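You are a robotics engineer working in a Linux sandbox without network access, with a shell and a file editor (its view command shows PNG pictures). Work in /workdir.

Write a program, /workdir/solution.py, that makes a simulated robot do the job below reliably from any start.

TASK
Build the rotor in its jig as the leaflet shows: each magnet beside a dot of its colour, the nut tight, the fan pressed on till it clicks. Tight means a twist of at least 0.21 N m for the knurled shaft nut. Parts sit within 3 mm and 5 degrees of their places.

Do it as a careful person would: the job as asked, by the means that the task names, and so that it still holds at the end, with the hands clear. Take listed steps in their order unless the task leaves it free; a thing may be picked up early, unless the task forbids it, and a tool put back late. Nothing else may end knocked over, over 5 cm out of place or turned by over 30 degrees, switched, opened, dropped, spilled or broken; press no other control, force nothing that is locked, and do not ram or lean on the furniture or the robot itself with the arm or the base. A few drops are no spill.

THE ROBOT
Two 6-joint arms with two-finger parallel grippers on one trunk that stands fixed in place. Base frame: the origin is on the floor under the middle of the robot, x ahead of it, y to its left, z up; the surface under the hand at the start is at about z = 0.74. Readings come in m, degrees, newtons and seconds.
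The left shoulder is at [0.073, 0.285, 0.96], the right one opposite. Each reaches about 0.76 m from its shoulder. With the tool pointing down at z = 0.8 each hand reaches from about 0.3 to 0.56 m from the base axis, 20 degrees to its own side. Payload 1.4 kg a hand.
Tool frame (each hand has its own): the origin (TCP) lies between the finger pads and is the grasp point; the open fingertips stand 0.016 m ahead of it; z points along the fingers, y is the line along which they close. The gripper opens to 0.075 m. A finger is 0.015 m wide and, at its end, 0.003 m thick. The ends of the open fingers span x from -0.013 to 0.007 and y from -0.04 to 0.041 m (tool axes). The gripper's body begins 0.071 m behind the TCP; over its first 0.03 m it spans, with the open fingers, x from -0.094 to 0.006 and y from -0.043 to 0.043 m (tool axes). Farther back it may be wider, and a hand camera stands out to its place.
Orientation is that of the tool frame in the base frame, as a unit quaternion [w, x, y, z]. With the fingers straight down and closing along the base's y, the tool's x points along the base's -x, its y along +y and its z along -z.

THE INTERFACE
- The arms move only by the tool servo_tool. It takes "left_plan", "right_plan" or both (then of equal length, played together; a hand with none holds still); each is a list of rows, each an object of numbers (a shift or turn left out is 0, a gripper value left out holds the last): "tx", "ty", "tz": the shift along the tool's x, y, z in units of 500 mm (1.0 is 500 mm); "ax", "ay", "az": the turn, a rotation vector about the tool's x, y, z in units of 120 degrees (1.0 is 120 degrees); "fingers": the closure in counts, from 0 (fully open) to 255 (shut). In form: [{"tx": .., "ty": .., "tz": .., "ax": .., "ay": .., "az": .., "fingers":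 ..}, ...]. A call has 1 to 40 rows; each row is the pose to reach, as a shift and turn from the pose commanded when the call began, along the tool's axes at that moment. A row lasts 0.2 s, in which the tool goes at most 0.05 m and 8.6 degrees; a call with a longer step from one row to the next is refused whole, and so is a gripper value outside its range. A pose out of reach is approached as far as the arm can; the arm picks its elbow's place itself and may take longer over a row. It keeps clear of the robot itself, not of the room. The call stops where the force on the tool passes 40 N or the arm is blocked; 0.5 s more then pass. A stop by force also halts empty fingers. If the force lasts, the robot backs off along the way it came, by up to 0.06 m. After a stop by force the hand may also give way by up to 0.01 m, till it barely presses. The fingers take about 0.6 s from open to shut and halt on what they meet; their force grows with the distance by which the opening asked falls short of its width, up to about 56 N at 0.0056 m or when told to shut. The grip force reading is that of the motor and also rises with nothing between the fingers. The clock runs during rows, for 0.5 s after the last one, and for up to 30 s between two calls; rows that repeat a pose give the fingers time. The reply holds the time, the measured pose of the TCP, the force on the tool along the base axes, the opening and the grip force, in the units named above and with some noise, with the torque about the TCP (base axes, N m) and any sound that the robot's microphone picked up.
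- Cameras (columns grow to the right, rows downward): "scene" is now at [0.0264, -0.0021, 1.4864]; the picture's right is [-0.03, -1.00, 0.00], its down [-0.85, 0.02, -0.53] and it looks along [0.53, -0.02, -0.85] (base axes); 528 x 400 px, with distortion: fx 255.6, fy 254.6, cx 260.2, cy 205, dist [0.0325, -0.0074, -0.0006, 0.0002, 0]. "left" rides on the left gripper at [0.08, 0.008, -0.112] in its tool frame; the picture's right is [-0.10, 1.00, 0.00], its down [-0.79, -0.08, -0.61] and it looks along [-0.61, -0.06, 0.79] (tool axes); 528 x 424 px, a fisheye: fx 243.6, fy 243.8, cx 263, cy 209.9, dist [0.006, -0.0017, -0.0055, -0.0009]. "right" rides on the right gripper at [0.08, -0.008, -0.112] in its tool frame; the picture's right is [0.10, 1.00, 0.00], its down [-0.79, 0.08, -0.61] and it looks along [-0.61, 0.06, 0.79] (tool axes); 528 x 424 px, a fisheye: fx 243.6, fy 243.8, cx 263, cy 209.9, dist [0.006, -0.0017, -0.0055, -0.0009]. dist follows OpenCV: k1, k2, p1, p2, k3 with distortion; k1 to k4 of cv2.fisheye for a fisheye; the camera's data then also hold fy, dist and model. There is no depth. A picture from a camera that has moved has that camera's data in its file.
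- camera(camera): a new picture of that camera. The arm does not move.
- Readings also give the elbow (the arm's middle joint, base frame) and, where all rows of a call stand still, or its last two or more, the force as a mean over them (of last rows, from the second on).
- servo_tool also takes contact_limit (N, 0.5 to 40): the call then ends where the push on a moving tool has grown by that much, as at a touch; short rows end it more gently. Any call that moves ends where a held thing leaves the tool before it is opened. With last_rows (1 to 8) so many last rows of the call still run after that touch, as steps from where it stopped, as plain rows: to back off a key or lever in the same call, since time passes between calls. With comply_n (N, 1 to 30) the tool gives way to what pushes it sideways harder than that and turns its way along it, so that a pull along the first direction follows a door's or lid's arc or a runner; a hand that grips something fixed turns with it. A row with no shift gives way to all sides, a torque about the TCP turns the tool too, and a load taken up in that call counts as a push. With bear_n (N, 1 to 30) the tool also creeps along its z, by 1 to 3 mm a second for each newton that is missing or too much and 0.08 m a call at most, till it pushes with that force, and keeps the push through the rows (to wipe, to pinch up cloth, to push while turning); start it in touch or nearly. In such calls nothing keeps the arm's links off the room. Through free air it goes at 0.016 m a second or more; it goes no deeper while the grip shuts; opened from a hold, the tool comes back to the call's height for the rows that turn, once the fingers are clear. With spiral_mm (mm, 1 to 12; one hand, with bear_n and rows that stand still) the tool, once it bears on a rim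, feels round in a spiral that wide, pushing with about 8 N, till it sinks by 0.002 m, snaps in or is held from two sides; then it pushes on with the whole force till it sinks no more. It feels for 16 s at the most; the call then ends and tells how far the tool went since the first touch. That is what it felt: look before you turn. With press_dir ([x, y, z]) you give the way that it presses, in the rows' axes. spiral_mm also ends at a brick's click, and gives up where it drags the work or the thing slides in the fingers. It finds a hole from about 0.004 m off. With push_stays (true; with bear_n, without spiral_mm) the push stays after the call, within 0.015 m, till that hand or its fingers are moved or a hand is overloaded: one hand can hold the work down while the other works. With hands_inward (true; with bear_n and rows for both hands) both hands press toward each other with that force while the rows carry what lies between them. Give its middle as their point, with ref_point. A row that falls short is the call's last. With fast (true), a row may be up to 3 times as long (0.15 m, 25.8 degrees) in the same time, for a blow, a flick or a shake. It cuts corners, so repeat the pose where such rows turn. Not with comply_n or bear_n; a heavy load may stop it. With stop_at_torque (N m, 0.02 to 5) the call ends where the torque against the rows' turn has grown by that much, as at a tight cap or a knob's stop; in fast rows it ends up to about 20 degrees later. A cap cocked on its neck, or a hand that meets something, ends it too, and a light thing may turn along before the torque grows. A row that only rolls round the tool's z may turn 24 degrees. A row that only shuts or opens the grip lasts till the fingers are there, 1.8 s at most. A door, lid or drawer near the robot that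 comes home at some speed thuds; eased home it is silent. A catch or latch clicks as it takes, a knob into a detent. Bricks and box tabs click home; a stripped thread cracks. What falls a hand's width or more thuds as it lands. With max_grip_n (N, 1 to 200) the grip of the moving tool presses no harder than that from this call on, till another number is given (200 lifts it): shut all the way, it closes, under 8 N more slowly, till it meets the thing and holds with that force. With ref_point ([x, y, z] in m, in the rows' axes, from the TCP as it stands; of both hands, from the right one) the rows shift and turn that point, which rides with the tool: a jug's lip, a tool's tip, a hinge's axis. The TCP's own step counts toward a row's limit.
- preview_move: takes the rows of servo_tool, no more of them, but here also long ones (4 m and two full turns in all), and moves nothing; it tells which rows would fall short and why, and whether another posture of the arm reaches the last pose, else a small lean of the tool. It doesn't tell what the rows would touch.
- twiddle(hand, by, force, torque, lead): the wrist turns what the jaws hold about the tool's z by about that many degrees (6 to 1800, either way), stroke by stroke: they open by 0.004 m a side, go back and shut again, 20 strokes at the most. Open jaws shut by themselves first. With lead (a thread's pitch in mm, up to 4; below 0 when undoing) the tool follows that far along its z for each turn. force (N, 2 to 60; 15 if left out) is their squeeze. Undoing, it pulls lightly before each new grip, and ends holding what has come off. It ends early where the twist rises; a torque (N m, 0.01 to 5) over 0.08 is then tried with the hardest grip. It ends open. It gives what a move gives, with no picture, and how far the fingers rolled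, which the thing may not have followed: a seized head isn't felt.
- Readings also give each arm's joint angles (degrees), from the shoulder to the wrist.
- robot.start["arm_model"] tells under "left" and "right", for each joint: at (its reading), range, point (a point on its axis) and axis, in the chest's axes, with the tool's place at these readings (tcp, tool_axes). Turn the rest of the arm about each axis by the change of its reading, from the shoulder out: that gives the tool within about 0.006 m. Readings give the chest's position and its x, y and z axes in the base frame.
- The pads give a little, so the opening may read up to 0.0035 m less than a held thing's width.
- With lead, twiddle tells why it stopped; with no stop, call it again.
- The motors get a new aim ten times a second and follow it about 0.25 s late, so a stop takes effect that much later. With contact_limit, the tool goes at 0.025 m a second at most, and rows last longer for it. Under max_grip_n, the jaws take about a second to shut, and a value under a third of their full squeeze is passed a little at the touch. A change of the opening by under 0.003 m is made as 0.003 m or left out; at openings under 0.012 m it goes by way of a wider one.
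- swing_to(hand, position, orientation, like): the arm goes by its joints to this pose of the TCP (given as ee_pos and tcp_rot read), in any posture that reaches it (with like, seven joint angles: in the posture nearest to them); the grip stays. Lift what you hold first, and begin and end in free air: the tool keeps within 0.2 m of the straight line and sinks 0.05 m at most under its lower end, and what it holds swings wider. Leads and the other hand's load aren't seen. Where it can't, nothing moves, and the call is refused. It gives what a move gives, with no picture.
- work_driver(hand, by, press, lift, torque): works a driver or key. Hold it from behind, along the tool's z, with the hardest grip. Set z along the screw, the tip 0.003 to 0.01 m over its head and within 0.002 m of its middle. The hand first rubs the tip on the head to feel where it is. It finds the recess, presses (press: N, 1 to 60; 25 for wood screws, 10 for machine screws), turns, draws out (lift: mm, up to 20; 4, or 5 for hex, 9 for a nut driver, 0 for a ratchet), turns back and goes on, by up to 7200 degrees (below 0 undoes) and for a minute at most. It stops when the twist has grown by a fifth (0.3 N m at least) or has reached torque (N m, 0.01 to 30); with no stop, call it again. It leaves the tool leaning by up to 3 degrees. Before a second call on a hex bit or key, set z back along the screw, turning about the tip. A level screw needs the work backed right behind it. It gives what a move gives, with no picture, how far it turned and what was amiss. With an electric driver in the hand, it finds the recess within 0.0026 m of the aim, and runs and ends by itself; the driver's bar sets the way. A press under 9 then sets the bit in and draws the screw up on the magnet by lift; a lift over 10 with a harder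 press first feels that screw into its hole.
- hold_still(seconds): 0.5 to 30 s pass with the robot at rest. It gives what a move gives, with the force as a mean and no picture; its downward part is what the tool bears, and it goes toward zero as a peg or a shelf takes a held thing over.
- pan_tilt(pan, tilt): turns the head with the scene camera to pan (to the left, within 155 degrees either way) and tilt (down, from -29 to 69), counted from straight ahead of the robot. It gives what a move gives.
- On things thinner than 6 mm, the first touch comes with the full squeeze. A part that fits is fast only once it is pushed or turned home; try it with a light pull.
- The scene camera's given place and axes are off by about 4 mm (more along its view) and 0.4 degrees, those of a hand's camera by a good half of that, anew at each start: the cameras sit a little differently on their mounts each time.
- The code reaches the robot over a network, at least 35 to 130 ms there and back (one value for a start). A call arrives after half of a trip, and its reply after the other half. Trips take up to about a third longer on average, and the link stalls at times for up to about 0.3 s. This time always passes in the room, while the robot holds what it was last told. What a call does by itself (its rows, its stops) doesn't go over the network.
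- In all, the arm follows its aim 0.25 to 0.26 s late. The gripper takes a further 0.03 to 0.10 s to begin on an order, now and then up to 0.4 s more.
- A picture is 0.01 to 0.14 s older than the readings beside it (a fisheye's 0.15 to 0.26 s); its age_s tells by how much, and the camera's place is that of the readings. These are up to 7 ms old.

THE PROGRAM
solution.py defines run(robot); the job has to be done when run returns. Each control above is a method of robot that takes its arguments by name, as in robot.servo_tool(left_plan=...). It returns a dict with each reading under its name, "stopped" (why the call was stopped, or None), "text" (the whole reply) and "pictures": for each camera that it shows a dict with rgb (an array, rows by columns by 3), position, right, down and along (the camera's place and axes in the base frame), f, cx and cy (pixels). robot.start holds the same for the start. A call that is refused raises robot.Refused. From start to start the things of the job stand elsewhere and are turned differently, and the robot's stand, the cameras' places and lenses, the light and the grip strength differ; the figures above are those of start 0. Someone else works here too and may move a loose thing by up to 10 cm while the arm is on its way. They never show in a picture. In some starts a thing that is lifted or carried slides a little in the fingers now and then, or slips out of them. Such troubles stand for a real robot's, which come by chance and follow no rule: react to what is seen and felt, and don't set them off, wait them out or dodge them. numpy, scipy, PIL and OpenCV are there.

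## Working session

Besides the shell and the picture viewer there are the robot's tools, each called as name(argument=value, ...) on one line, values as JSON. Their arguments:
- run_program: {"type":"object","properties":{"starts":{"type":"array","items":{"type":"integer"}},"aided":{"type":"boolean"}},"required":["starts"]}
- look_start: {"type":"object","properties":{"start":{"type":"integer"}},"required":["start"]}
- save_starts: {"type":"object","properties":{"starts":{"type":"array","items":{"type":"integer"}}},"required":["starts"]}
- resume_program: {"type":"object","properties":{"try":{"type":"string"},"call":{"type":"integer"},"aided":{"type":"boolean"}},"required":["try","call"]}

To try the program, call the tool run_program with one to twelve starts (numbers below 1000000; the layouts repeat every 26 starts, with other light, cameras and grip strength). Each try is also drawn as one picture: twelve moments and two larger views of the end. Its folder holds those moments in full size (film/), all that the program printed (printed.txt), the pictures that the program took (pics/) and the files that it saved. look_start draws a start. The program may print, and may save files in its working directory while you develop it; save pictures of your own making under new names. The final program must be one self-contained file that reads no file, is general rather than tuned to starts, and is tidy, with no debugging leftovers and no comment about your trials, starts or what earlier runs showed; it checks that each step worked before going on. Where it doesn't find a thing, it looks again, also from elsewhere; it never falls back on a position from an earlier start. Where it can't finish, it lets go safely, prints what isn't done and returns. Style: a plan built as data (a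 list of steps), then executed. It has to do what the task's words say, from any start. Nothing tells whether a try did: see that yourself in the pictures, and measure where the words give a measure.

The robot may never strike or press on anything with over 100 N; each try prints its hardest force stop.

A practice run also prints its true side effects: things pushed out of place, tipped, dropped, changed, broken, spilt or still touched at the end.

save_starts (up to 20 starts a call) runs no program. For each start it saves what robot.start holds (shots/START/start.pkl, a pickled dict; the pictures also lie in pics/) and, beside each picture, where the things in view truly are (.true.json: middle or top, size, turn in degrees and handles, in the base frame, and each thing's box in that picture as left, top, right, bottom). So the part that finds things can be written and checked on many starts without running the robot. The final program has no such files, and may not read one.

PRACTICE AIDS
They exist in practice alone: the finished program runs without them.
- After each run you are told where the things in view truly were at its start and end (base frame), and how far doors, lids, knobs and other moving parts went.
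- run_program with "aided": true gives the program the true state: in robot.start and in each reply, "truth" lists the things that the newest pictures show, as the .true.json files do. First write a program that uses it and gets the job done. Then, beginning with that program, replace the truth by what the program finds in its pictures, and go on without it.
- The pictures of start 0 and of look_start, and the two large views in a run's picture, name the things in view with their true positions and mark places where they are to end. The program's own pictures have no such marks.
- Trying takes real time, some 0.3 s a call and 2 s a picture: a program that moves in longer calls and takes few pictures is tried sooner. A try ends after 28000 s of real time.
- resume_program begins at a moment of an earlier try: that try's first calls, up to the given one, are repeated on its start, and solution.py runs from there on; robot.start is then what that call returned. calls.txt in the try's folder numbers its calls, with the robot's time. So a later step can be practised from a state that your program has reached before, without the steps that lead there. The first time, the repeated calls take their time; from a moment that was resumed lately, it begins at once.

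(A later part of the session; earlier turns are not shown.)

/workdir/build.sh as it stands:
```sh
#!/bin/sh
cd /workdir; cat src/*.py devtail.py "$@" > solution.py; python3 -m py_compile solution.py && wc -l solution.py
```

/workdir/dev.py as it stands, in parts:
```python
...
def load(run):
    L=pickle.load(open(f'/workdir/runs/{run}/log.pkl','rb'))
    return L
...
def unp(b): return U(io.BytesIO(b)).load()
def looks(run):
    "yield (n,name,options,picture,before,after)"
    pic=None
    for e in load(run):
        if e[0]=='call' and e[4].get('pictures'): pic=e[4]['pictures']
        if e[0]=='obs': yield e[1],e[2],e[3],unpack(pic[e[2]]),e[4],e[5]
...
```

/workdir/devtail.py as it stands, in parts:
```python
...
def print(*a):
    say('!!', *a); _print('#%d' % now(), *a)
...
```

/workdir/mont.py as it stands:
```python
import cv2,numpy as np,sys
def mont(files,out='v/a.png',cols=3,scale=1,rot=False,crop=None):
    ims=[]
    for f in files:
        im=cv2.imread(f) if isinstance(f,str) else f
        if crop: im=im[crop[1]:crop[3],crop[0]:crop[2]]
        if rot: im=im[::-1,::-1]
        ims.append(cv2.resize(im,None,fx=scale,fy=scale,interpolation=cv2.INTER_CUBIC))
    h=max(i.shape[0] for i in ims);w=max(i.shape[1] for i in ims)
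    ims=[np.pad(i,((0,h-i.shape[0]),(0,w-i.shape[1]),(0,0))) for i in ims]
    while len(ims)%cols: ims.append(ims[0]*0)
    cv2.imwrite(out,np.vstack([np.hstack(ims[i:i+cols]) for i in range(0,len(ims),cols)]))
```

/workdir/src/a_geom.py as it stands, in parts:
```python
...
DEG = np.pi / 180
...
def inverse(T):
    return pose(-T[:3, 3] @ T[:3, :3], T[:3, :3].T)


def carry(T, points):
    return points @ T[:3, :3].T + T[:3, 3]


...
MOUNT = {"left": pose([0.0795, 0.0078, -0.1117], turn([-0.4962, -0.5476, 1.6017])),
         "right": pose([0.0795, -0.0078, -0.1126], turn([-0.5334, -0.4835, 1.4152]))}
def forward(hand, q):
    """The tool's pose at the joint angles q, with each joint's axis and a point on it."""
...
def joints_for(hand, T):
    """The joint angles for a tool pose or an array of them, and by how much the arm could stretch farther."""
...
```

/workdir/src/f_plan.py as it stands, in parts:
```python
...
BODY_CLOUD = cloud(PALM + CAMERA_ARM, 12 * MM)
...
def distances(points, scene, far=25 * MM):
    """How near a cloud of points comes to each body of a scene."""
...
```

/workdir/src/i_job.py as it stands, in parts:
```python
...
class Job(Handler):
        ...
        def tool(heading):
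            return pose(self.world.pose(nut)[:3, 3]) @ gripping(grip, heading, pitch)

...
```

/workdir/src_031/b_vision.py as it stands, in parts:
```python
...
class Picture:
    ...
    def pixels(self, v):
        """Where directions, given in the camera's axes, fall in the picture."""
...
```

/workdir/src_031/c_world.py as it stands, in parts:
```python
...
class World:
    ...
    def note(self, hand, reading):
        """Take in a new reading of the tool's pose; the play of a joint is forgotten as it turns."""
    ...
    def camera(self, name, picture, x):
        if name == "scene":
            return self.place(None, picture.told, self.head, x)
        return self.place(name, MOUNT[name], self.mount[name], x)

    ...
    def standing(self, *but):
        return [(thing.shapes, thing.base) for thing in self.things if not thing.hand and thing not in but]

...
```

resume_program(try="033_start18", call=297)

```text
start 18: the program ran to its end; ended at 483 s after 9 calls; force stops 0; side effects: none; picture: runs/034_start18/film.png
truly, at the start (base frame, m): collared shaft middle [0.478, 0.069, 0.797], turned 164.0 degrees; slotted core middle [0.434, 0.18, 0.756], turned 143.0 degrees; brass end ring middle [0.329, 0.188, 0.747], turned -15.0 degrees; red magnet middle [0.444, -0.013, 0.761], turned -115.0 degrees; blue magnet middle [0.424, -0.056, 0.761], turned -115.0 degrees; red magnet middle [0.404, -0.098, 0.761], turned -115.0 degrees; blue magnet middle [0.487, -0.033, 0.761], turned -115.0 degrees; red magnet middle [0.467, -0.076, 0.761], turned -115.0 degrees; blue magnet middle [0.448, -0.119, 0.761], turned -115.0 degrees; knurled shaft nut middle [0.692, 0.022, 0.746], turned 146.0 degrees; cooling fan middle [0.612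, -0.027, 0.747], turned -14.0 degrees; magnet holder middle [0.446, -0.066, 0.747], turned -115.0 degrees; shaft holder middle [0.655, 0.24, 0.754], turned -90.0 degrees
truly, at the end (base frame, m): collared shaft middle [0.585, 0.1, 0.814], turned -87.0 degrees; slotted core middle [0.585, 0.1, 0.811], turned -87.0 degrees; brass end ring middle [0.329, 0.188, 0.747], turned -15.0 degrees; blue magnet middle [0.576, 0.081, 0.811], turned -27.0 degrees; red magnet middle [0.564, 0.099, 0.811], turned -87.0 degrees; blue magnet middle [0.487, -0.035, 0.761], turned -115.0 degrees; red magnet middle [0.467, -0.077, 0.761], turned -115.0 degrees; blue magnet middle [0.605, 0.1, 0.811], turned -87.0 degrees; knurled shaft nut middle [0.692, 0.022, 0.746], turned 146.0 degrees; cooling fan middle [0.612, -0.027, 0.747], turned -14.0 degrees; magnet holder middle [0.445, -0.067, 0.747], turned -115.0 degrees; shaft holder middle [0.655, 0.24, 0.754], turned -90.0 degrees; leaflet middle [0.85, 0.062, 0.873], turned -91.0 degrees
[34.3, 72.5, 0.0, 36.6, 62.1, 54.3, -74.5] [0.4768, -0.0597, 0.7834] [0.173, 0.785, 0.534, -0.262]
```

```bash
cd /workdir && python3 - <<'E'
from dev import *
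ims=[]
for f,c in (('r0','right'),('r1','right'),('s0','scene')):
    p=Picture(pickle.load(open(f'runs/034_start18/{f}.pkl','rb'))[c])
    q=np.array([34.3,72.5,36.6,62.1,54.3,-74.5])*DEG
    T,ax,pts=forward('left',q)
    im=cv2.resize(p.rgb.astype(np.uint8)[...,::-1],None,fx=2,fy=2,interpolation=cv2.INTER_CUBIC)
    def px(P): return ((p.pixels((P-p.told[:3,3])@p.told[:3,:3])+.5)*2).astype(int)
    for u in px(carry(T,BODY_CLOUD)): cv2.circle(im,tuple(map(int,u)),1,(255,0,255),-1)
    for u in px(pts): cv2.circle(im,tuple(map(int,u)),4,(0,255,255),-1)
    if c!='scene': im=im[::-1,::-1]
    ims.append(np.ascontiguousarray(im[50:750,150:900]))
print(pts,T)
mont(ims,'v/a.png',cols=2)
E
```

```text
[[0.06 0.3  0.96]
 [0.08 0.31 0.96]
 [0.28 0.45 1.04]
 [0.49 0.59 1.02]
 [0.5  0.6  0.94]
 [0.5  0.6  0.94]] [[ 0.29 -0.93 -0.23  0.48]
 [-0.75 -0.37  0.55  0.66]
 [-0.6   0.01 -0.8   0.78]
 [ 0.    0.    0.    1.  ]]
```

View /workdir/v/a.png

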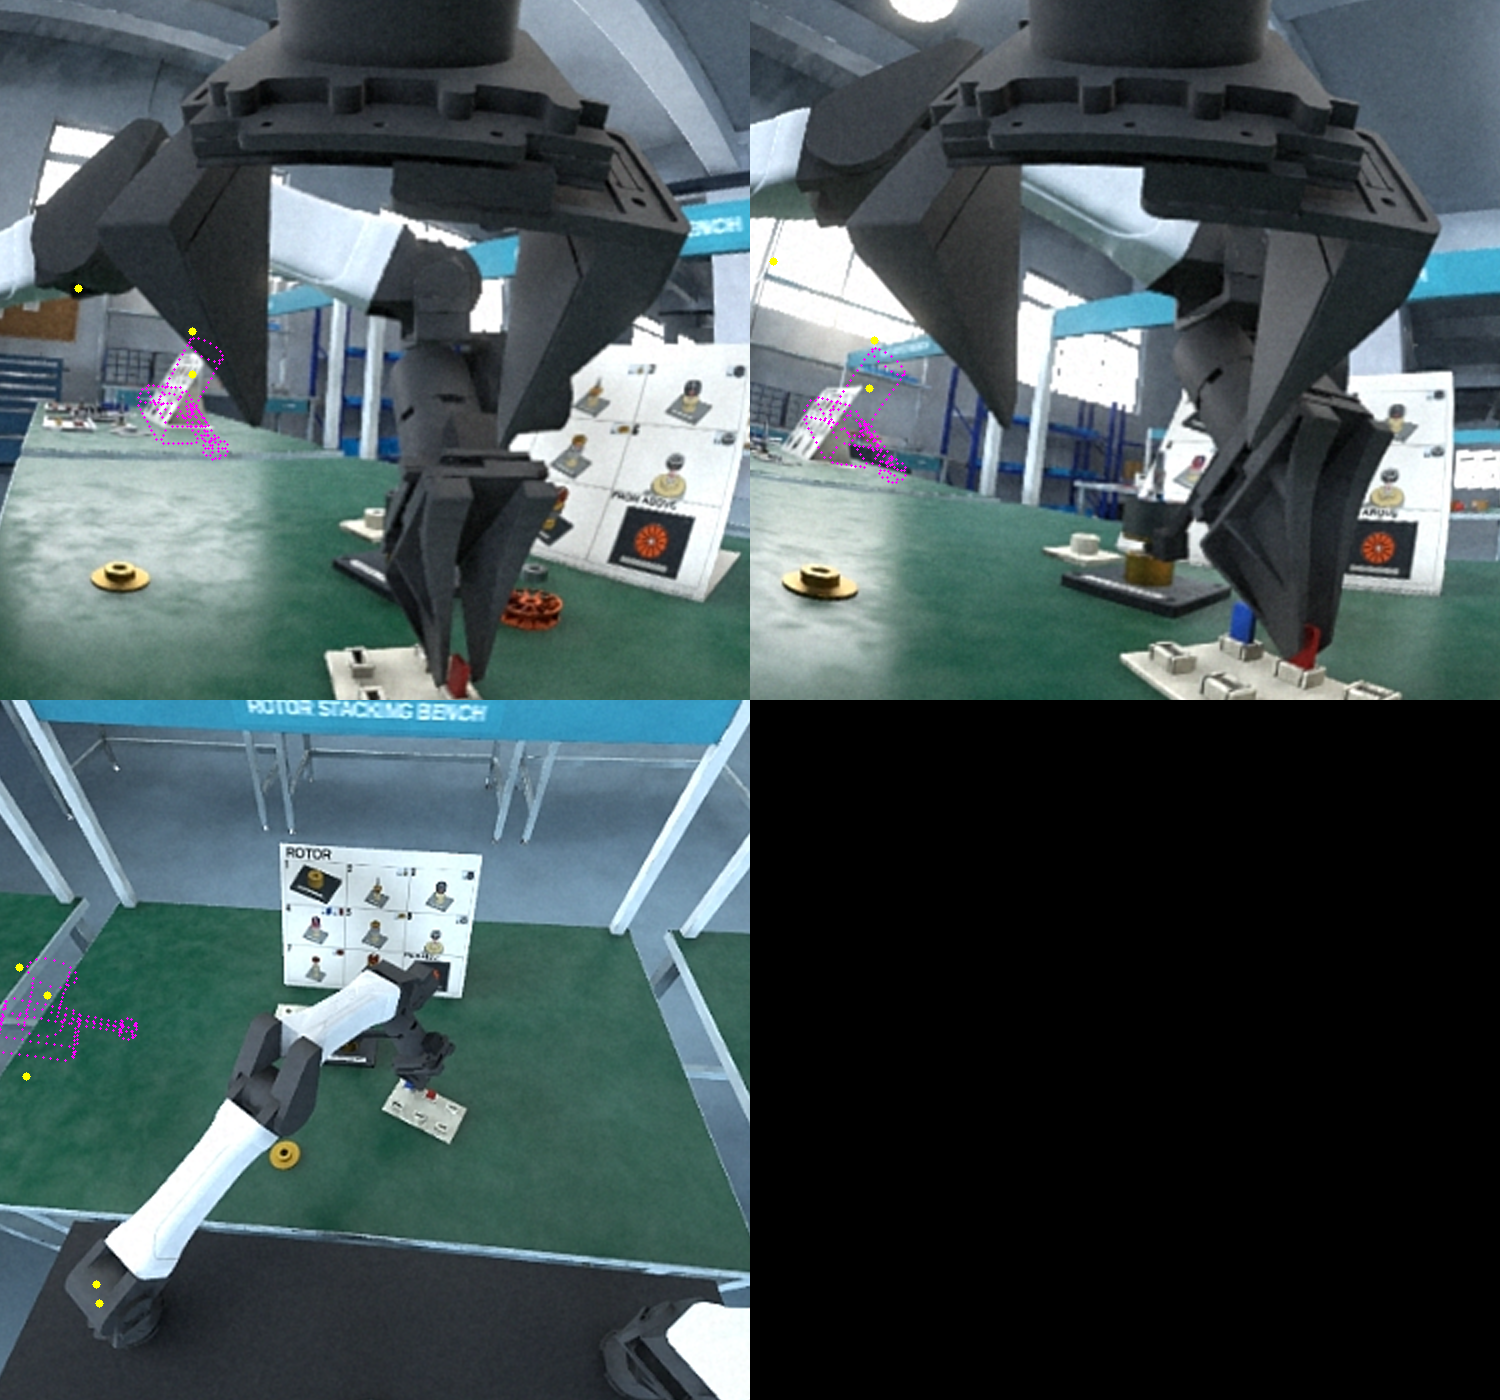

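```bash
cd /workdir && python3 - <<'E'
from dev import *
ims=[]
for n,name,k,pic,b,a in looks('033_start18'):
    if n==290 or n==299: w=unp(a)
T=w.tool('left');q=joints_for('left',T)[0];_,ax,pts=forward('left',q);print(q/DEG,pts,T)
print([(t.kind,round(d*1e3)) for t,d in zip(w.things,distances(carry(T,BODY_CLOUD),w.standing(),.1))])
for f,c in (('r1','right'),):
    p=Picture(pickle.load(open(f'runs/034_start18/{f}.pkl','rb'))[c])
    w.note('right',p.told@inverse(MOUNT['right']));C=w.camera('right',p,w.mean)[0]
    im=cv2.resize((255*(p.rgb/255)**.6).astype(np.uint8)[...,::-1],None,fx=5,fy=5,interpolation=cv2.INTER_CUBIC);raw=im.copy()
    def px(P): return ((p.pixels((P-C[:3,3])@C[:3,:3])+.5)*5).astype(int)
    for u in px(carry(T,BODY_CLOUD)): cv2.circle(im,tuple(map(int,u)),2,(255,0,255),-1)
    for u in px(pts): cv2.circle(im,tuple(map(int,u)),4,(0,255,255),-1)
    for i in (raw,im): ims.append(np.ascontiguousarray(i[::-1,::-1][800:1750,1200:1950]))
mont(ims,'v/a.png',cols=2)
E
```

```text
[-32.94  72.01  37.09  63.9  127.11  78.2 ] [[0.06 0.3  0.96]
 [0.08 0.29 0.96]
 [0.29 0.15 1.04]
 [0.5  0.02 1.02]
 [0.51 0.01 0.94]
 [0.51 0.01 0.94]] [[ 0.31  0.92 -0.25  0.48]
 [ 0.73 -0.4  -0.56 -0.05]
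 [-0.61 -0.   -0.79  0.79]
 [ 0.    0.    0.    1.  ]]
[('leaflet', 100), ('holder', 67), ('jig', 31), ('stand', 100), ('fan', 85), ('ring', 100), ('nut', 58), ('rotor', 4), ('blue', 46), ('red', 52)]
```

View /workdir/v/a.png

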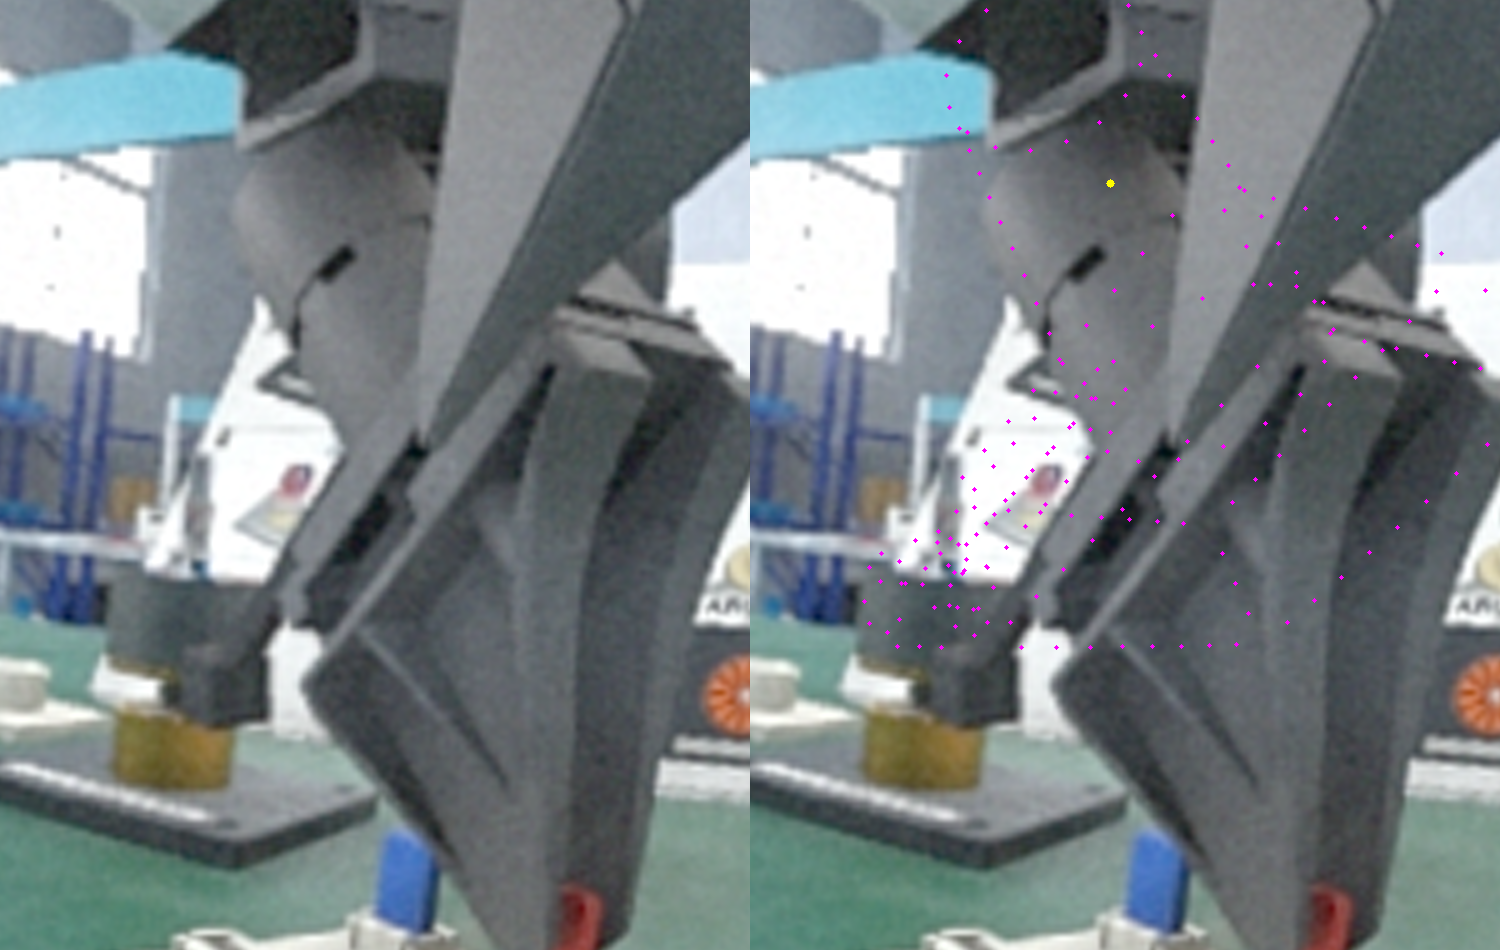

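```bash
cd /workdir && ./build.sh && wc -l src/*.py && cat src/a_geom.py src/b_vision.py
```

```text
1784 solution.py
  306 src/a_geom.py
  135 src/b_vision.py
  219 src/c_world.py
  116 src/d_find.py
  147 src/e_arm.py
  168 src/f_plan.py
  150 src/g_bench.py
  236 src/h_hands.py
  199 src/i_job.py
 1676 total
import copy
import time
from collections import namedtuple

import cv2
import numpy as np
from scipy.optimize import linear_sum_assignment
from scipy.spatial import ConvexHull
from scipy.spatial.transform import Rotation
from scipy.stats import siegelslopes

MM = 0.001
DEG = np.pi / 180
TABLE = 0.74
UP = np.array([0.0, 0.0, 1.0])
HANDS = ("left", "right")


# ---------------------------------------------------------------- poses

def unit(v):
    return v / (np.linalg.norm(v, axis=-1, keepdims=True) + 1e-12)


def wrap(angle):
    return (angle + np.pi) % (2 * np.pi) - np.pi


def turn(vector):
    return Rotation.from_rotvec(vector).as_matrix()


def pose(position, rotation=None):
    out = np.eye(4)
    out[:3, 3] = position
    if rotation is not None:
        out[:3, :3] = rotation
    return out


def upright(x, y, z, yaw=0.0):
    return pose([x, y, z], turn(UP * yaw))


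def inverse(T):
    return pose(-T[:3, 3] @ T[:3, :3], T[:3, :3].T)


def carry(T, points):
    return points @ T[:3, :3].T + T[:3, 3]


def nudged(T, step):
    """T shifted by step[:3] and turned about its own origin by step[3:], in the outer axes."""
    return pose(T[:3, 3] + step[:3], turn(step[3:]) @ T[:3, :3])


def shifted(T, shift):
    out = T.copy()
    out[..., :3, 3] += shift
    return out


def gap(T, goal):
    """The step with which nudged() takes T to goal."""
    return np.r_[goal[:3, 3] - T[:3, 3], Rotation.from_matrix(goal[:3, :3] @ T[:3, :3].T).as_rotvec()]


def swung(T, centre, angle):
    """T turned about the vertical through centre."""
    R = turn(UP * angle)
    return pose(centre + R @ (T[:3, 3] - centre), R @ T[:3, :3])


def yaw_of(T):
    return np.arctan2(T[1, 0] - T[0, 1], T[0, 0] + T[1, 1])


def tilt_of(T):
    return np.arccos(np.clip(T[2, 2], -1, 1))


def pointing(heading, pitch, roll=0.0):
    """Tool axes: the fingers swung up from straight down by pitch, toward heading."""
    return Rotation.from_euler("ZYZ", [heading, np.pi - pitch, roll]).as_matrix()


# ---------------------------------------------------------------- the arms' geometry

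SHOULDER = {"left": np.array([0.06, 0.3, 0.96]), "right": np.array([0.06, -0.3, 0.96])}
SIDE = {"left": 1, "right": -1}
SHOULDER_OUT, UPPER_ARM, FOREARM, ELBOW_SET = 0.02, 0.264, 0.245, 0.06
WRIST, HAND, CRANK = 0.074, 0.1663, 0.044
JOINT_RANGE = DEG * np.array([[-148, 148], [-88, 118], [2, 175], [-88, 88], [2, 178], [-118, 118]])
MOUNT = {"left": pose([0.0795, 0.0078, -0.1117], turn([-0.4962, -0.5476, 1.6017])),
         "right": pose([0.0795, -0.0078, -0.1126], turn([-0.5334, -0.4835, 1.4152]))}


def forward(hand, q):
    """The tool's pose at the joint angles q, with each joint's axis and a point on it."""
    R, p = np.eye(3), SHOULDER[hand]
    links = [((0, 0, 1), (SHOULDER_OUT, 0, 0), 0), ((0, 1, 0), (0, 0, UPPER_ARM), 0),
             ((0, 1, 0), (FOREARM, 0, ELBOW_SET), np.pi / 2), ((0, 1, 0), (WRIST, 0, 0), 0),
             ((0, 0, -1), (0, 0, 0), np.pi / 2), ((1, 0, 0), (HAND, 0, -CRANK), 0)]
    axes, points = [], []
    for angle, (axis, link, zero) in zip(q, links):
        axes.append(R @ axis)
        points.append(p)
        R = R @ cv2.Rodrigues(np.array(axis, float) * (angle - zero))[0]
        p = p + R @ link
    return pose(p, R @ np.array([[0, 0, 1], [0, 1, 0], [-1, 0, 0]])), np.array(axes), np.array(points)


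def joints_for(hand, T):
    """The joint angles for a tool pose or an array of them, and by how much the arm could stretch farther."""
    x, y, z, tcp = np.moveaxis(T[..., :3, :], (-1, -2), (0, 1))
    w = tcp - HAND * z - CRANK * x
    w = [w[i] - SHOULDER[hand][i] for i in range(3)]
    q1 = np.arctan2(w[1], w[0])
    c, s = np.cos(q1), np.sin(q1)
    dip = np.arctan2(-z[2], z[0] * c + z[1] * s)
    q5 = np.pi / 2 - np.arcsin(np.clip(z[1] * c - z[0] * s, -1, 1))
    under = -np.array([np.sin(dip) * c, np.sin(dip) * s, np.cos(dip)])
    out, high = np.hypot(w[0], w[1]) - SHOULDER_OUT - WRIST * np.cos(dip), w[2] + WRIST * np.sin(dip)
    fore, span = np.hypot(FOREARM, ELBOW_SET), np.hypot(out, high)
    bend = np.arccos(np.clip((span ** 2 - UPPER_ARM ** 2 - fore ** 2) / (2 * UPPER_ARM * fore), -1, 1))
    q2 = np.arctan2(out, high) - np.arctan2(fore * np.sin(bend), UPPER_ARM + fore * np.cos(bend))
    q3 = bend + np.arctan2(ELBOW_SET, FOREARM)
    q6 = np.arctan2(-(y * under).sum(0), (x * under).sum(0))
    return np.stack([q1, q2, q3, dip + np.pi / 2 - q2 - q3, q5, q6], -1), UPPER_ARM + fore - span


def ease_of_reach(hand, T):
    """Room to the nearest limit of the arm, in mm of stretch or degrees of a joint."""
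    q, slack = joints_for(hand, T)
    return np.minimum(slack / MM, np.minimum(q - JOINT_RANGE[:, 0], JOINT_RANGE[:, 1] - q).min(-1) / DEG)


# ---------------------------------------------------------------- shapes, given in mm

COLOURS = {
    "table": (42, 80, 60), "plate": (58, 60, 62), "plate side": (24, 28, 28), "brass": (142, 114, 42),
    "brass side": (62, 52, 14), "white": (215, 210, 200), "hole": (14, 14, 12), "ivory": (192, 184, 166),
    "ivory side": (145, 142, 124), "red": (165, 44, 42), "blue": (46, 66, 140), "iron": (88, 90, 96),
    "iron side": (22, 36, 31), "steel": (115, 119, 122), "steel side": (22, 38, 31), "orange": (175, 70, 30),
    "thread": (98, 103, 106), "chrome": (28, 56, 42), "finger": (50, 48, 46), "purple": (90, 70, 92),
    "brass hole": (34, 22, 2),
}
COLOUR_INDEX = {name: i for i, name in enumerate(COLOURS)}


def dotted(a, b, step):
    """Points along the line from a to b, with its direction at each."""
    n = int(np.linalg.norm(b - a) / step + 0.6)
    return np.c_[a + np.outer(np.arange(1, n + 1) / (n + 1), b - a), np.tile(unit(b - a), (n, 1))]


class Drum:
    """An upright cylinder; without a side colour it is a painted disc."""

    def __init__(self, radius, low, high, top, side=None, at=(0, 0), outline=True):
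        self.radius, self.low, self.high = radius * MM, low * MM, high * MM
        self.at, self.paint, self.outline = np.array(at) * MM, side is None, outline
        self.top, self.side = COLOUR_INDEX[top], COLOUR_INDEX[side or top]
        self.middle = np.r_[self.at, (self.low + self.high) / 2]
        self.bound = np.hypot(self.radius, (self.high - self.low) / 2)

    def raised(self, height):
        other = copy.copy(self)
        other.low, other.high, other.middle = self.low + height, self.high + height, self.middle + UP * height
        return other

    def hit(self, eye, rays):
        a, b = (self.low - eye[2]) / (rays[:, 2] + 1e-12), (self.high - eye[2]) / (rays[:, 2] + 1e-12)
        o, flat = eye[:2] - self.at, (rays[:, :2] ** 2).sum(1) + 1e-12
        middle = -(rays[:, :2] @ o) / flat
        square = middle ** 2 - (o @ o - self.radius ** 2) / flat
        half = np.sqrt(np.maximum(square, 0))
        near = np.maximum(np.minimum(a, b), middle - half)
        met = (square > 0) & (near > 0) & (near < np.minimum(np.maximum(a, b), middle + half))
        return np.where(met, near, np.inf), np.where(b > middle - half, np.where(b < a, self.top, self.side), self.side)

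    def edges(self, eye, step):
        a = np.linspace(0, 2 * np.pi, max(8, int(2 * np.pi * self.radius / step)), endpoint=False)
        rim = self.at + self.radius * np.c_[np.cos(a), np.sin(a)]
        found = [np.c_[rim, 0 * a + z, -np.sin(a), np.cos(a), 0 * a]
                 for z in ([self.high] if self.paint else [self.low, self.high])]
        if not self.paint:
            o = eye[:2] - self.at
            spread = np.arccos(min(1.0, self.radius / np.linalg.norm(o)))
            for angle in np.arctan2(o[1], o[0]) + np.array([spread, -spread]):
                xy = self.at + self.radius * np.array([np.cos(angle), np.sin(angle)])
                found.append(dotted(np.r_[xy, self.low], np.r_[xy, self.high], step))
        return np.vstack(found)

    def distance(self, points):
        out = np.linalg.norm(points[:, :2] - self.at, axis=1) - self.radius
        over = np.maximum(self.low - points[:, 2], points[:, 2] - self.high)
        return np.hypot(np.maximum(out, 0), np.maximum(over, 0)) + np.minimum(np.maximum(out, over), 0)


class Block:
    """The convex body between two quadrangles; without a side colour it is a painted patch."""

    def __init__(self, corners, top, side=None, outline=True):
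        self.corners, self.paint, self.outline = np.array(corners) * MM, side is None, outline
        planes = ConvexHull(self.corners).equations
        self.planes = planes[np.unique(planes.round(6) + 0.0, axis=0, return_index=True)[1]]
        self.colour = np.where(self.planes[:, 2] > 0.9, COLOUR_INDEX[top], COLOUR_INDEX[side or top])
        self.middle = self.corners.mean(0)
        self.bound = np.linalg.norm(self.corners - self.middle, axis=1).max()

    def raised(self, height):
        other = copy.copy(self)
        other.corners, other.middle = self.corners + UP * height, self.middle + UP * height
        other.planes = np.c_[self.planes[:, :3], self.planes[:, 3] - self.planes[:, 2] * height]
        return other

    def hit(self, eye, rays):
        slope = rays @ self.planes[:, :3].T + 1e-12
        t = -(self.planes[:, :3] @ eye + self.planes[:, 3]) / slope
        entering = np.where(slope < 0, t, -np.inf)
        near = entering.max(1)
        met = (near > 0) & (near < np.where(slope > 0, t, np.inf).min(1))
        return np.where(met, near, np.inf), self.colour[entering.argmax(1)]

    def edges(self, eye, step):
        pairs = [(4 + i, 4 + (i + 1) % 4) for i in range(4)]
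        if not self.paint:
            pairs += [(i, (i + 1) % 4) for i in range(4)] + [(i, i + 4) for i in range(4)]
        return np.vstack([dotted(self.corners[a], self.corners[b], step) for a, b in pairs])

    def distance(self, points):
        return (points @ self.planes[:, :3].T + self.planes[:, 3]).max(1)


def box(half, low, high, top, side=None, at=(0, 0), yaw=0.0, outline=True):
    plan = np.array([(1, 1), (-1, 1), (-1, -1), (1, -1)]) * half @ turn(UP * yaw)[:2, :2].T + at
    return Block([(*xy, z) for z in (low, high) for xy in plan], top, side, outline)


def disc(radius, z, colour, at=(0, 0)):
    return Drum(radius, z, z + 0.02, colour, at=at)


def patch(half, z, colour, at, yaw=0.0):
    return box(half, z, z + 0.04, colour, at=at, yaw=yaw)


def polar(radius, angle):
    return radius * np.array([np.cos(angle), np.sin(angle)])


# ---------------------------------------------------------------- the things; a white mark lies on a thing's -x

SLOT_RADIUS, DOT_RADIUS = 20.7, 12.6
SLOTS = [np.pi + k * np.pi / 3 for k in range(6)]
POCKETS = [(x, y) for y in (-24, 24) for x in (-47, 0, 47)]
POCKET_FLOOR = 5 * MM


def slot_shape(slot, colour):
    return patch((2.85, 8.55), 32 if colour == "hole" else 32.05, colour, polar(SLOT_RADIUS, SLOTS[slot]), SLOTS[slot])


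def core_shapes(dots):
    """The core's body, its six slots, their dots, its bore and its mark."""
    return [Drum(28, 0, 32, "iron", "iron side"), *(slot_shape(slot, "hole") for slot in range(6)),
            *(disc(3.5, 32, colour, polar(DOT_RADIUS, angle)) for angle, colour in zip(SLOTS, dots)),
            disc(6.4, 32, "hole"), patch((1.7, 4), 32, "white", (-7.3, 0))]


def finger_shapes(side):
    """A finger whose pad lies in y = 0, as slices of (z, front x, back x, thickness)."""
    slices = [(15.6, 5.9, -3.7, 2.8), (7.5, 6.5, -12, 4), (-4.5, 7, -20.7, 5.2), (-18.5, 7.6, -29.3, 8.4),
              (-32.5, 8.2, -46, 14), (-46.5, 8.8, -64, 19), (-60, 10, -94, 27)]
    rings = [[(front, 0, z), (front, side * thick, z), (back, side * thick * 0.6, z), (back, 0, z)]
             for z, front, back, thick in slices]
    return [Block(rings[i + 1] + rings[i], "finger", "finger", outline=i < 4) for i in range(len(rings) - 1)]


SHAPES = {
    "jig": [box((49.8, 60), 0, 10.6, "plate", "plate side"), Drum(21.5, 10.6, 37.5, "brass", "brass side"),
            disc(6.2, 37.5, "brass hole"), patch((7.8, 2.2), 37.5, "white", (-13.2, 0)),
            patch((4.75, 40.7), 10.6, "white", (-37.1, 0))],
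    "stand": [box((35, 35), 0, 6.5, "ivory", "ivory side"), Drum(15.7, 6.5, 28, "ivory", "ivory side"),
              disc(6.5, 28, "hole")],
    "holder": [box((72, 42), 0, 4.5, "ivory", "ivory side")]
    + [box((11, 5.5), 4.5, 15, "ivory", "ivory side", at, outline=False) for at in POCKETS],
    "shaft": [Drum(27, 32, 36.5, "brass", "brass side"), Drum(6, 0, 32, "chrome", "chrome", outline=False),
              Drum(6, 36.5, 73, "brass", "brass", outline=False), Drum(6, 73, 96, "thread", "thread"),
              Drum(4.8, 96, 114, "thread", "chrome"), patch((9.8, 2.05), 36.5, "white", (-16.6, 0))],
    "core": core_shapes(["red", "blue"] * 3),
    "red": [box((2.3, 7.9), 0.3, 31.7, "red", "red")],
    "blue": [box((2.3, 7.9), 0.3, 31.7, "blue", "blue")],
    "ring": [Drum(27, 0, 3.7, "brass", "brass side"), Drum(14, 3.7, 13, "brass", "brass side"), disc(6.6, 13, "brass hole")],
    "nut": [Drum(14, 0, 12, "steel", "steel side"), disc(6.2, 12, "hole")],
    "fan": [Drum(27, 0, 15, "orange", "orange")],
    "rotor": [],
    "leaflet": [Block([(x + lean, y, z) for lean, z in ((-8, 0), (145, 255))
                       for x, y in ((0, -210), (0, 210), (10, 210), (10, -210))], "white", "white", outline=False)],
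}
FINGERS = {side: finger_shapes(side) for side in (1, -1)}
PALM = [box((54, 46), -95, -55, "finger", "finger", (-42, 0), outline=False),
        Drum(32, -220, -95, "finger", "finger", (-44, 0), outline=False)]
CAMERA_ARM = [box((12, 16), -130, -106, "finger", "finger", (88, 0)), box((44, 7), -126, -114, "finger", "finger", (32, 0))]


# ---------------------------------------------------------------- pictures

def features(rgb):
    """Log brightness and two log colour ratios, whose steps don't depend on gain or cast."""
    mix = np.float32([[0.25, 1, 0.4], [0.35, -1, 0.4], [0.15, 0, -0.8]])
    return np.log(np.asarray(rgb, np.float32) + 14) @ mix


PALETTE = features(list(COLOURS.values()))
GAMMA = 1.9


class Picture:
    def __init__(self, data):
        self.rgb = np.asarray(data["rgb"], np.float32)
        self.f, self.scale = data["f"], np.array([data["f"], data.get("fy", data["f"])])
        self.centre, self.dist = np.array([data["cx"], data["cy"]]), np.array(data["dist"], float)
        self.fisheye = data["model"] == "fisheye"
        axes = np.array([data["right"], data["down"], data["along"]], float).T
        self.told = pose(data["position"], Rotation.from_matrix(axes).as_matrix())

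    def pixels(self, v):
        """Where directions, given in the camera's axes, fall in the picture."""
        k, x, y, z = self.dist, v[..., 0], v[..., 1], v[..., 2]
        if self.fisheye:
            r = np.hypot(x, y) + 1e-12
            t = np.arctan2(r, z)
            t2 = np.minimum(t * t, 1.5)
            s = t * (1 + t2 * (k[0] + t2 * (k[1] + t2 * (k[2] + t2 * k[3])))) / r
            x, y = x * s, y * s
        else:
            x, y = x / np.maximum(z, 1e-3), y / np.maximum(z, 1e-3)
            r2 = np.minimum(x * x + y * y, 3.0)
            s = 1 + r2 * (k[0] + r2 * (k[1] + r2 * k[4]))
            x, y = (x * s + 2 * k[2] * x * y + k[3] * (r2 + 2 * x * x),
                    y * s + k[2] * (r2 + 2 * y * y) + 2 * k[3] * x * y)
        return np.stack([x, y], -1) * self.scale + self.centre

    def directions(self, uv):
        n = (np.asarray(uv, float).reshape(-1, 1, 2) - self.centre) / self.scale
        undo = cv2.fisheye.undistortPoints if self.fisheye else cv2.undistortPoints
        n = undo(n, np.eye(3), self.dist)[:, 0]
        return unit(np.c_[n, np.ones(len(n))])

    def holds(self, uv):
        inside = ((uv > 4) & (uv < np.array(self.rgb.shape[1::-1]) - 5)).all(-1)
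        return inside & (np.linalg.norm(uv - self.centre, axis=-1) < (1.03 * self.f if self.fisheye else np.inf))

    def sample(self, v, image=None):
        uv = self.pixels(v).astype(np.float32)
        return cv2.remap(self.rgb if image is None else image, uv[..., 0], uv[..., 1], cv2.INTER_LINEAR,
                         borderMode=cv2.BORDER_REPLICATE)


def cast(scene, eye, rays):
    """Depth, colour and owner of what each ray meets in a scene of (shapes, pose) bodies."""
    depth, colour, owner = np.full(len(rays), np.inf), np.zeros(len(rays), int), np.full(len(rays), -1)
    for k, (shapes, T) in enumerate(scene):
        o, d = (eye - T[:3, 3]) @ T[:3, :3], rays @ T[:3, :3]
        for shape in shapes:
            to = shape.middle - o
            near = np.flatnonzero(to @ to - (d @ to) ** 2 < shape.bound ** 2)
            if len(near):
                t, c = shape.hit(o, d[near])
                first = t < depth[near]
                depth[near[first]], colour[near[first]], owner[near[first]] = t[first], c[first], k
    return depth, colour, owner


class Outline:
    """Points on the edges that a camera should see, with the colour step expected across each."""

    def __init__(self, scene, picture, camera, bodies, spacing=3.5):
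        self.picture, self.camera, eye = picture, camera, camera[:3, 3]
        found = [np.zeros((0, 7))]
        for k in bodies:
            shapes, T = scene[k]
            local = (eye - T[:3, 3]) @ T[:3, :3]
            step = np.linalg.norm(local - shapes[0].middle) * spacing / picture.f
            e = np.vstack([shape.edges(local, step) for shape in shapes if shape.outline])
            found.append(np.c_[carry(T, e[:, :3]), e[:, 3:] @ T[:3, :3].T, np.full(len(e), k)])
        e = np.vstack(found)
        e = e[picture.holds(picture.pixels((e[:, :3] - eye) @ camera[:3, :3])) & (e[:, 2] > TABLE + 1.5 * MM)]
        distance = np.linalg.norm(e[:, :3] - eye, axis=1)
        ray = (e[:, :3] - eye) / distance[:, None]
        normal = unit(np.cross(ray, e[:, 3:6]))
        beside = [unit(ray + s * normal / picture.f) for s in (-1, 0, 1)]
        depth, colour, _ = (a.reshape(3, -1) for a in cast(scene, eye, np.vstack(beside)))
        step = PALETTE[colour[2]] - PALETTE[colour[0]]
        shown = (depth[1] > distance - 1.2 * MM) & (depth.min(0) > distance - 12 * MM)
        keep = shown & (np.linalg.norm(step, axis=1) > 0.2)
        self.point, self.body, self.step = e[keep, :3], e[keep, 6].astype(int), step[keep]
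        self.ray, self.normal, self.distance = ray[keep], normal[keep], distance[keep]

    def likeness(self, change):
        """How well colour changes, one row of them for each point, resemble the expected steps."""
        size = np.linalg.norm(self.step, axis=1)[:, None]
        way = (self.step / size)[:, None]
        along = (change * way).sum(-1)
        return np.clip((along - 0.7 * np.linalg.norm(change - along[..., None] * way, axis=-1)) / size, 0, None)

    def measure(self, reach):
        """For each point the offset in pixels to the best edge within reach, and that edge's quality."""
        s = np.arange(-reach - 2, reach + 2.01, 0.5)
        rays = self.ray[:, None] + self.normal[:, None] * (s / self.picture.f)[:, None]
        rgb = self.picture.sample(rays @ self.camera[:3, :3])
        F = features(rgb)
        like = self.likeness(F[:, 4:] - F[:, :-4])
        peak = (like[:, 1:-1] >= like[:, :-2]) & (like[:, 1:-1] > like[:, 2:])
        merit = peak * np.minimum(like[:, 1:-1], 0.6) * np.exp(-0.5 * (s[3:-3] / reach) ** 2)
        row, at = np.arange(len(rgb))[:, None], merit.argmax(1)[:, None] + 3
        light = rgb ** GAMMA
        level = (light * unit(light[row, at + 3] - light[row, at - 3])).sum(-1)
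        slope, window = np.gradient(level, axis=1), np.arange(-2, 3)
        at = np.clip(at - 2 + slope[row, at + window].argmax(1)[:, None], 2, len(s) - 3)
        weight = np.maximum(slope[row, at + window] - 0.3 * slope[row, at], 0) + 1e-6
        return (weight * s[at + window]).sum(1) / weight.sum(1), merit.max(1)

    def scores(self, moves, blur):
        """The mean likeness of the outline after each of several rigid moves in the room."""
        image = cv2.GaussianBlur(features(self.picture.rgb), (0, 0), blur)
        across = self.normal * (self.distance * (0.4 + 1.1 * blur) / self.picture.f)[:, None]
        out = []
        for chunk in np.array_split(moves, len(moves) // 500 + 1):
            M = inverse(self.camera) @ chunk
            a, b = (self.picture.sample(np.tensordot(p, M[:, :3, :3], (1, 2)) + M[:, :3, 3], image)
                    for p in (self.point - across, self.point + across))
            out.append(np.minimum(self.likeness(b - a), 0.4).mean(0))
        return np.concatenate(out) / 0.4

    def lever(self, centre):
        """Pixels by which the points move across their edges per step of a body turning about centre."""
        return np.c_[self.normal, np.cross(self.point - centre, self.normal)] * (self.picture.f / self.distance)[:, None]
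```

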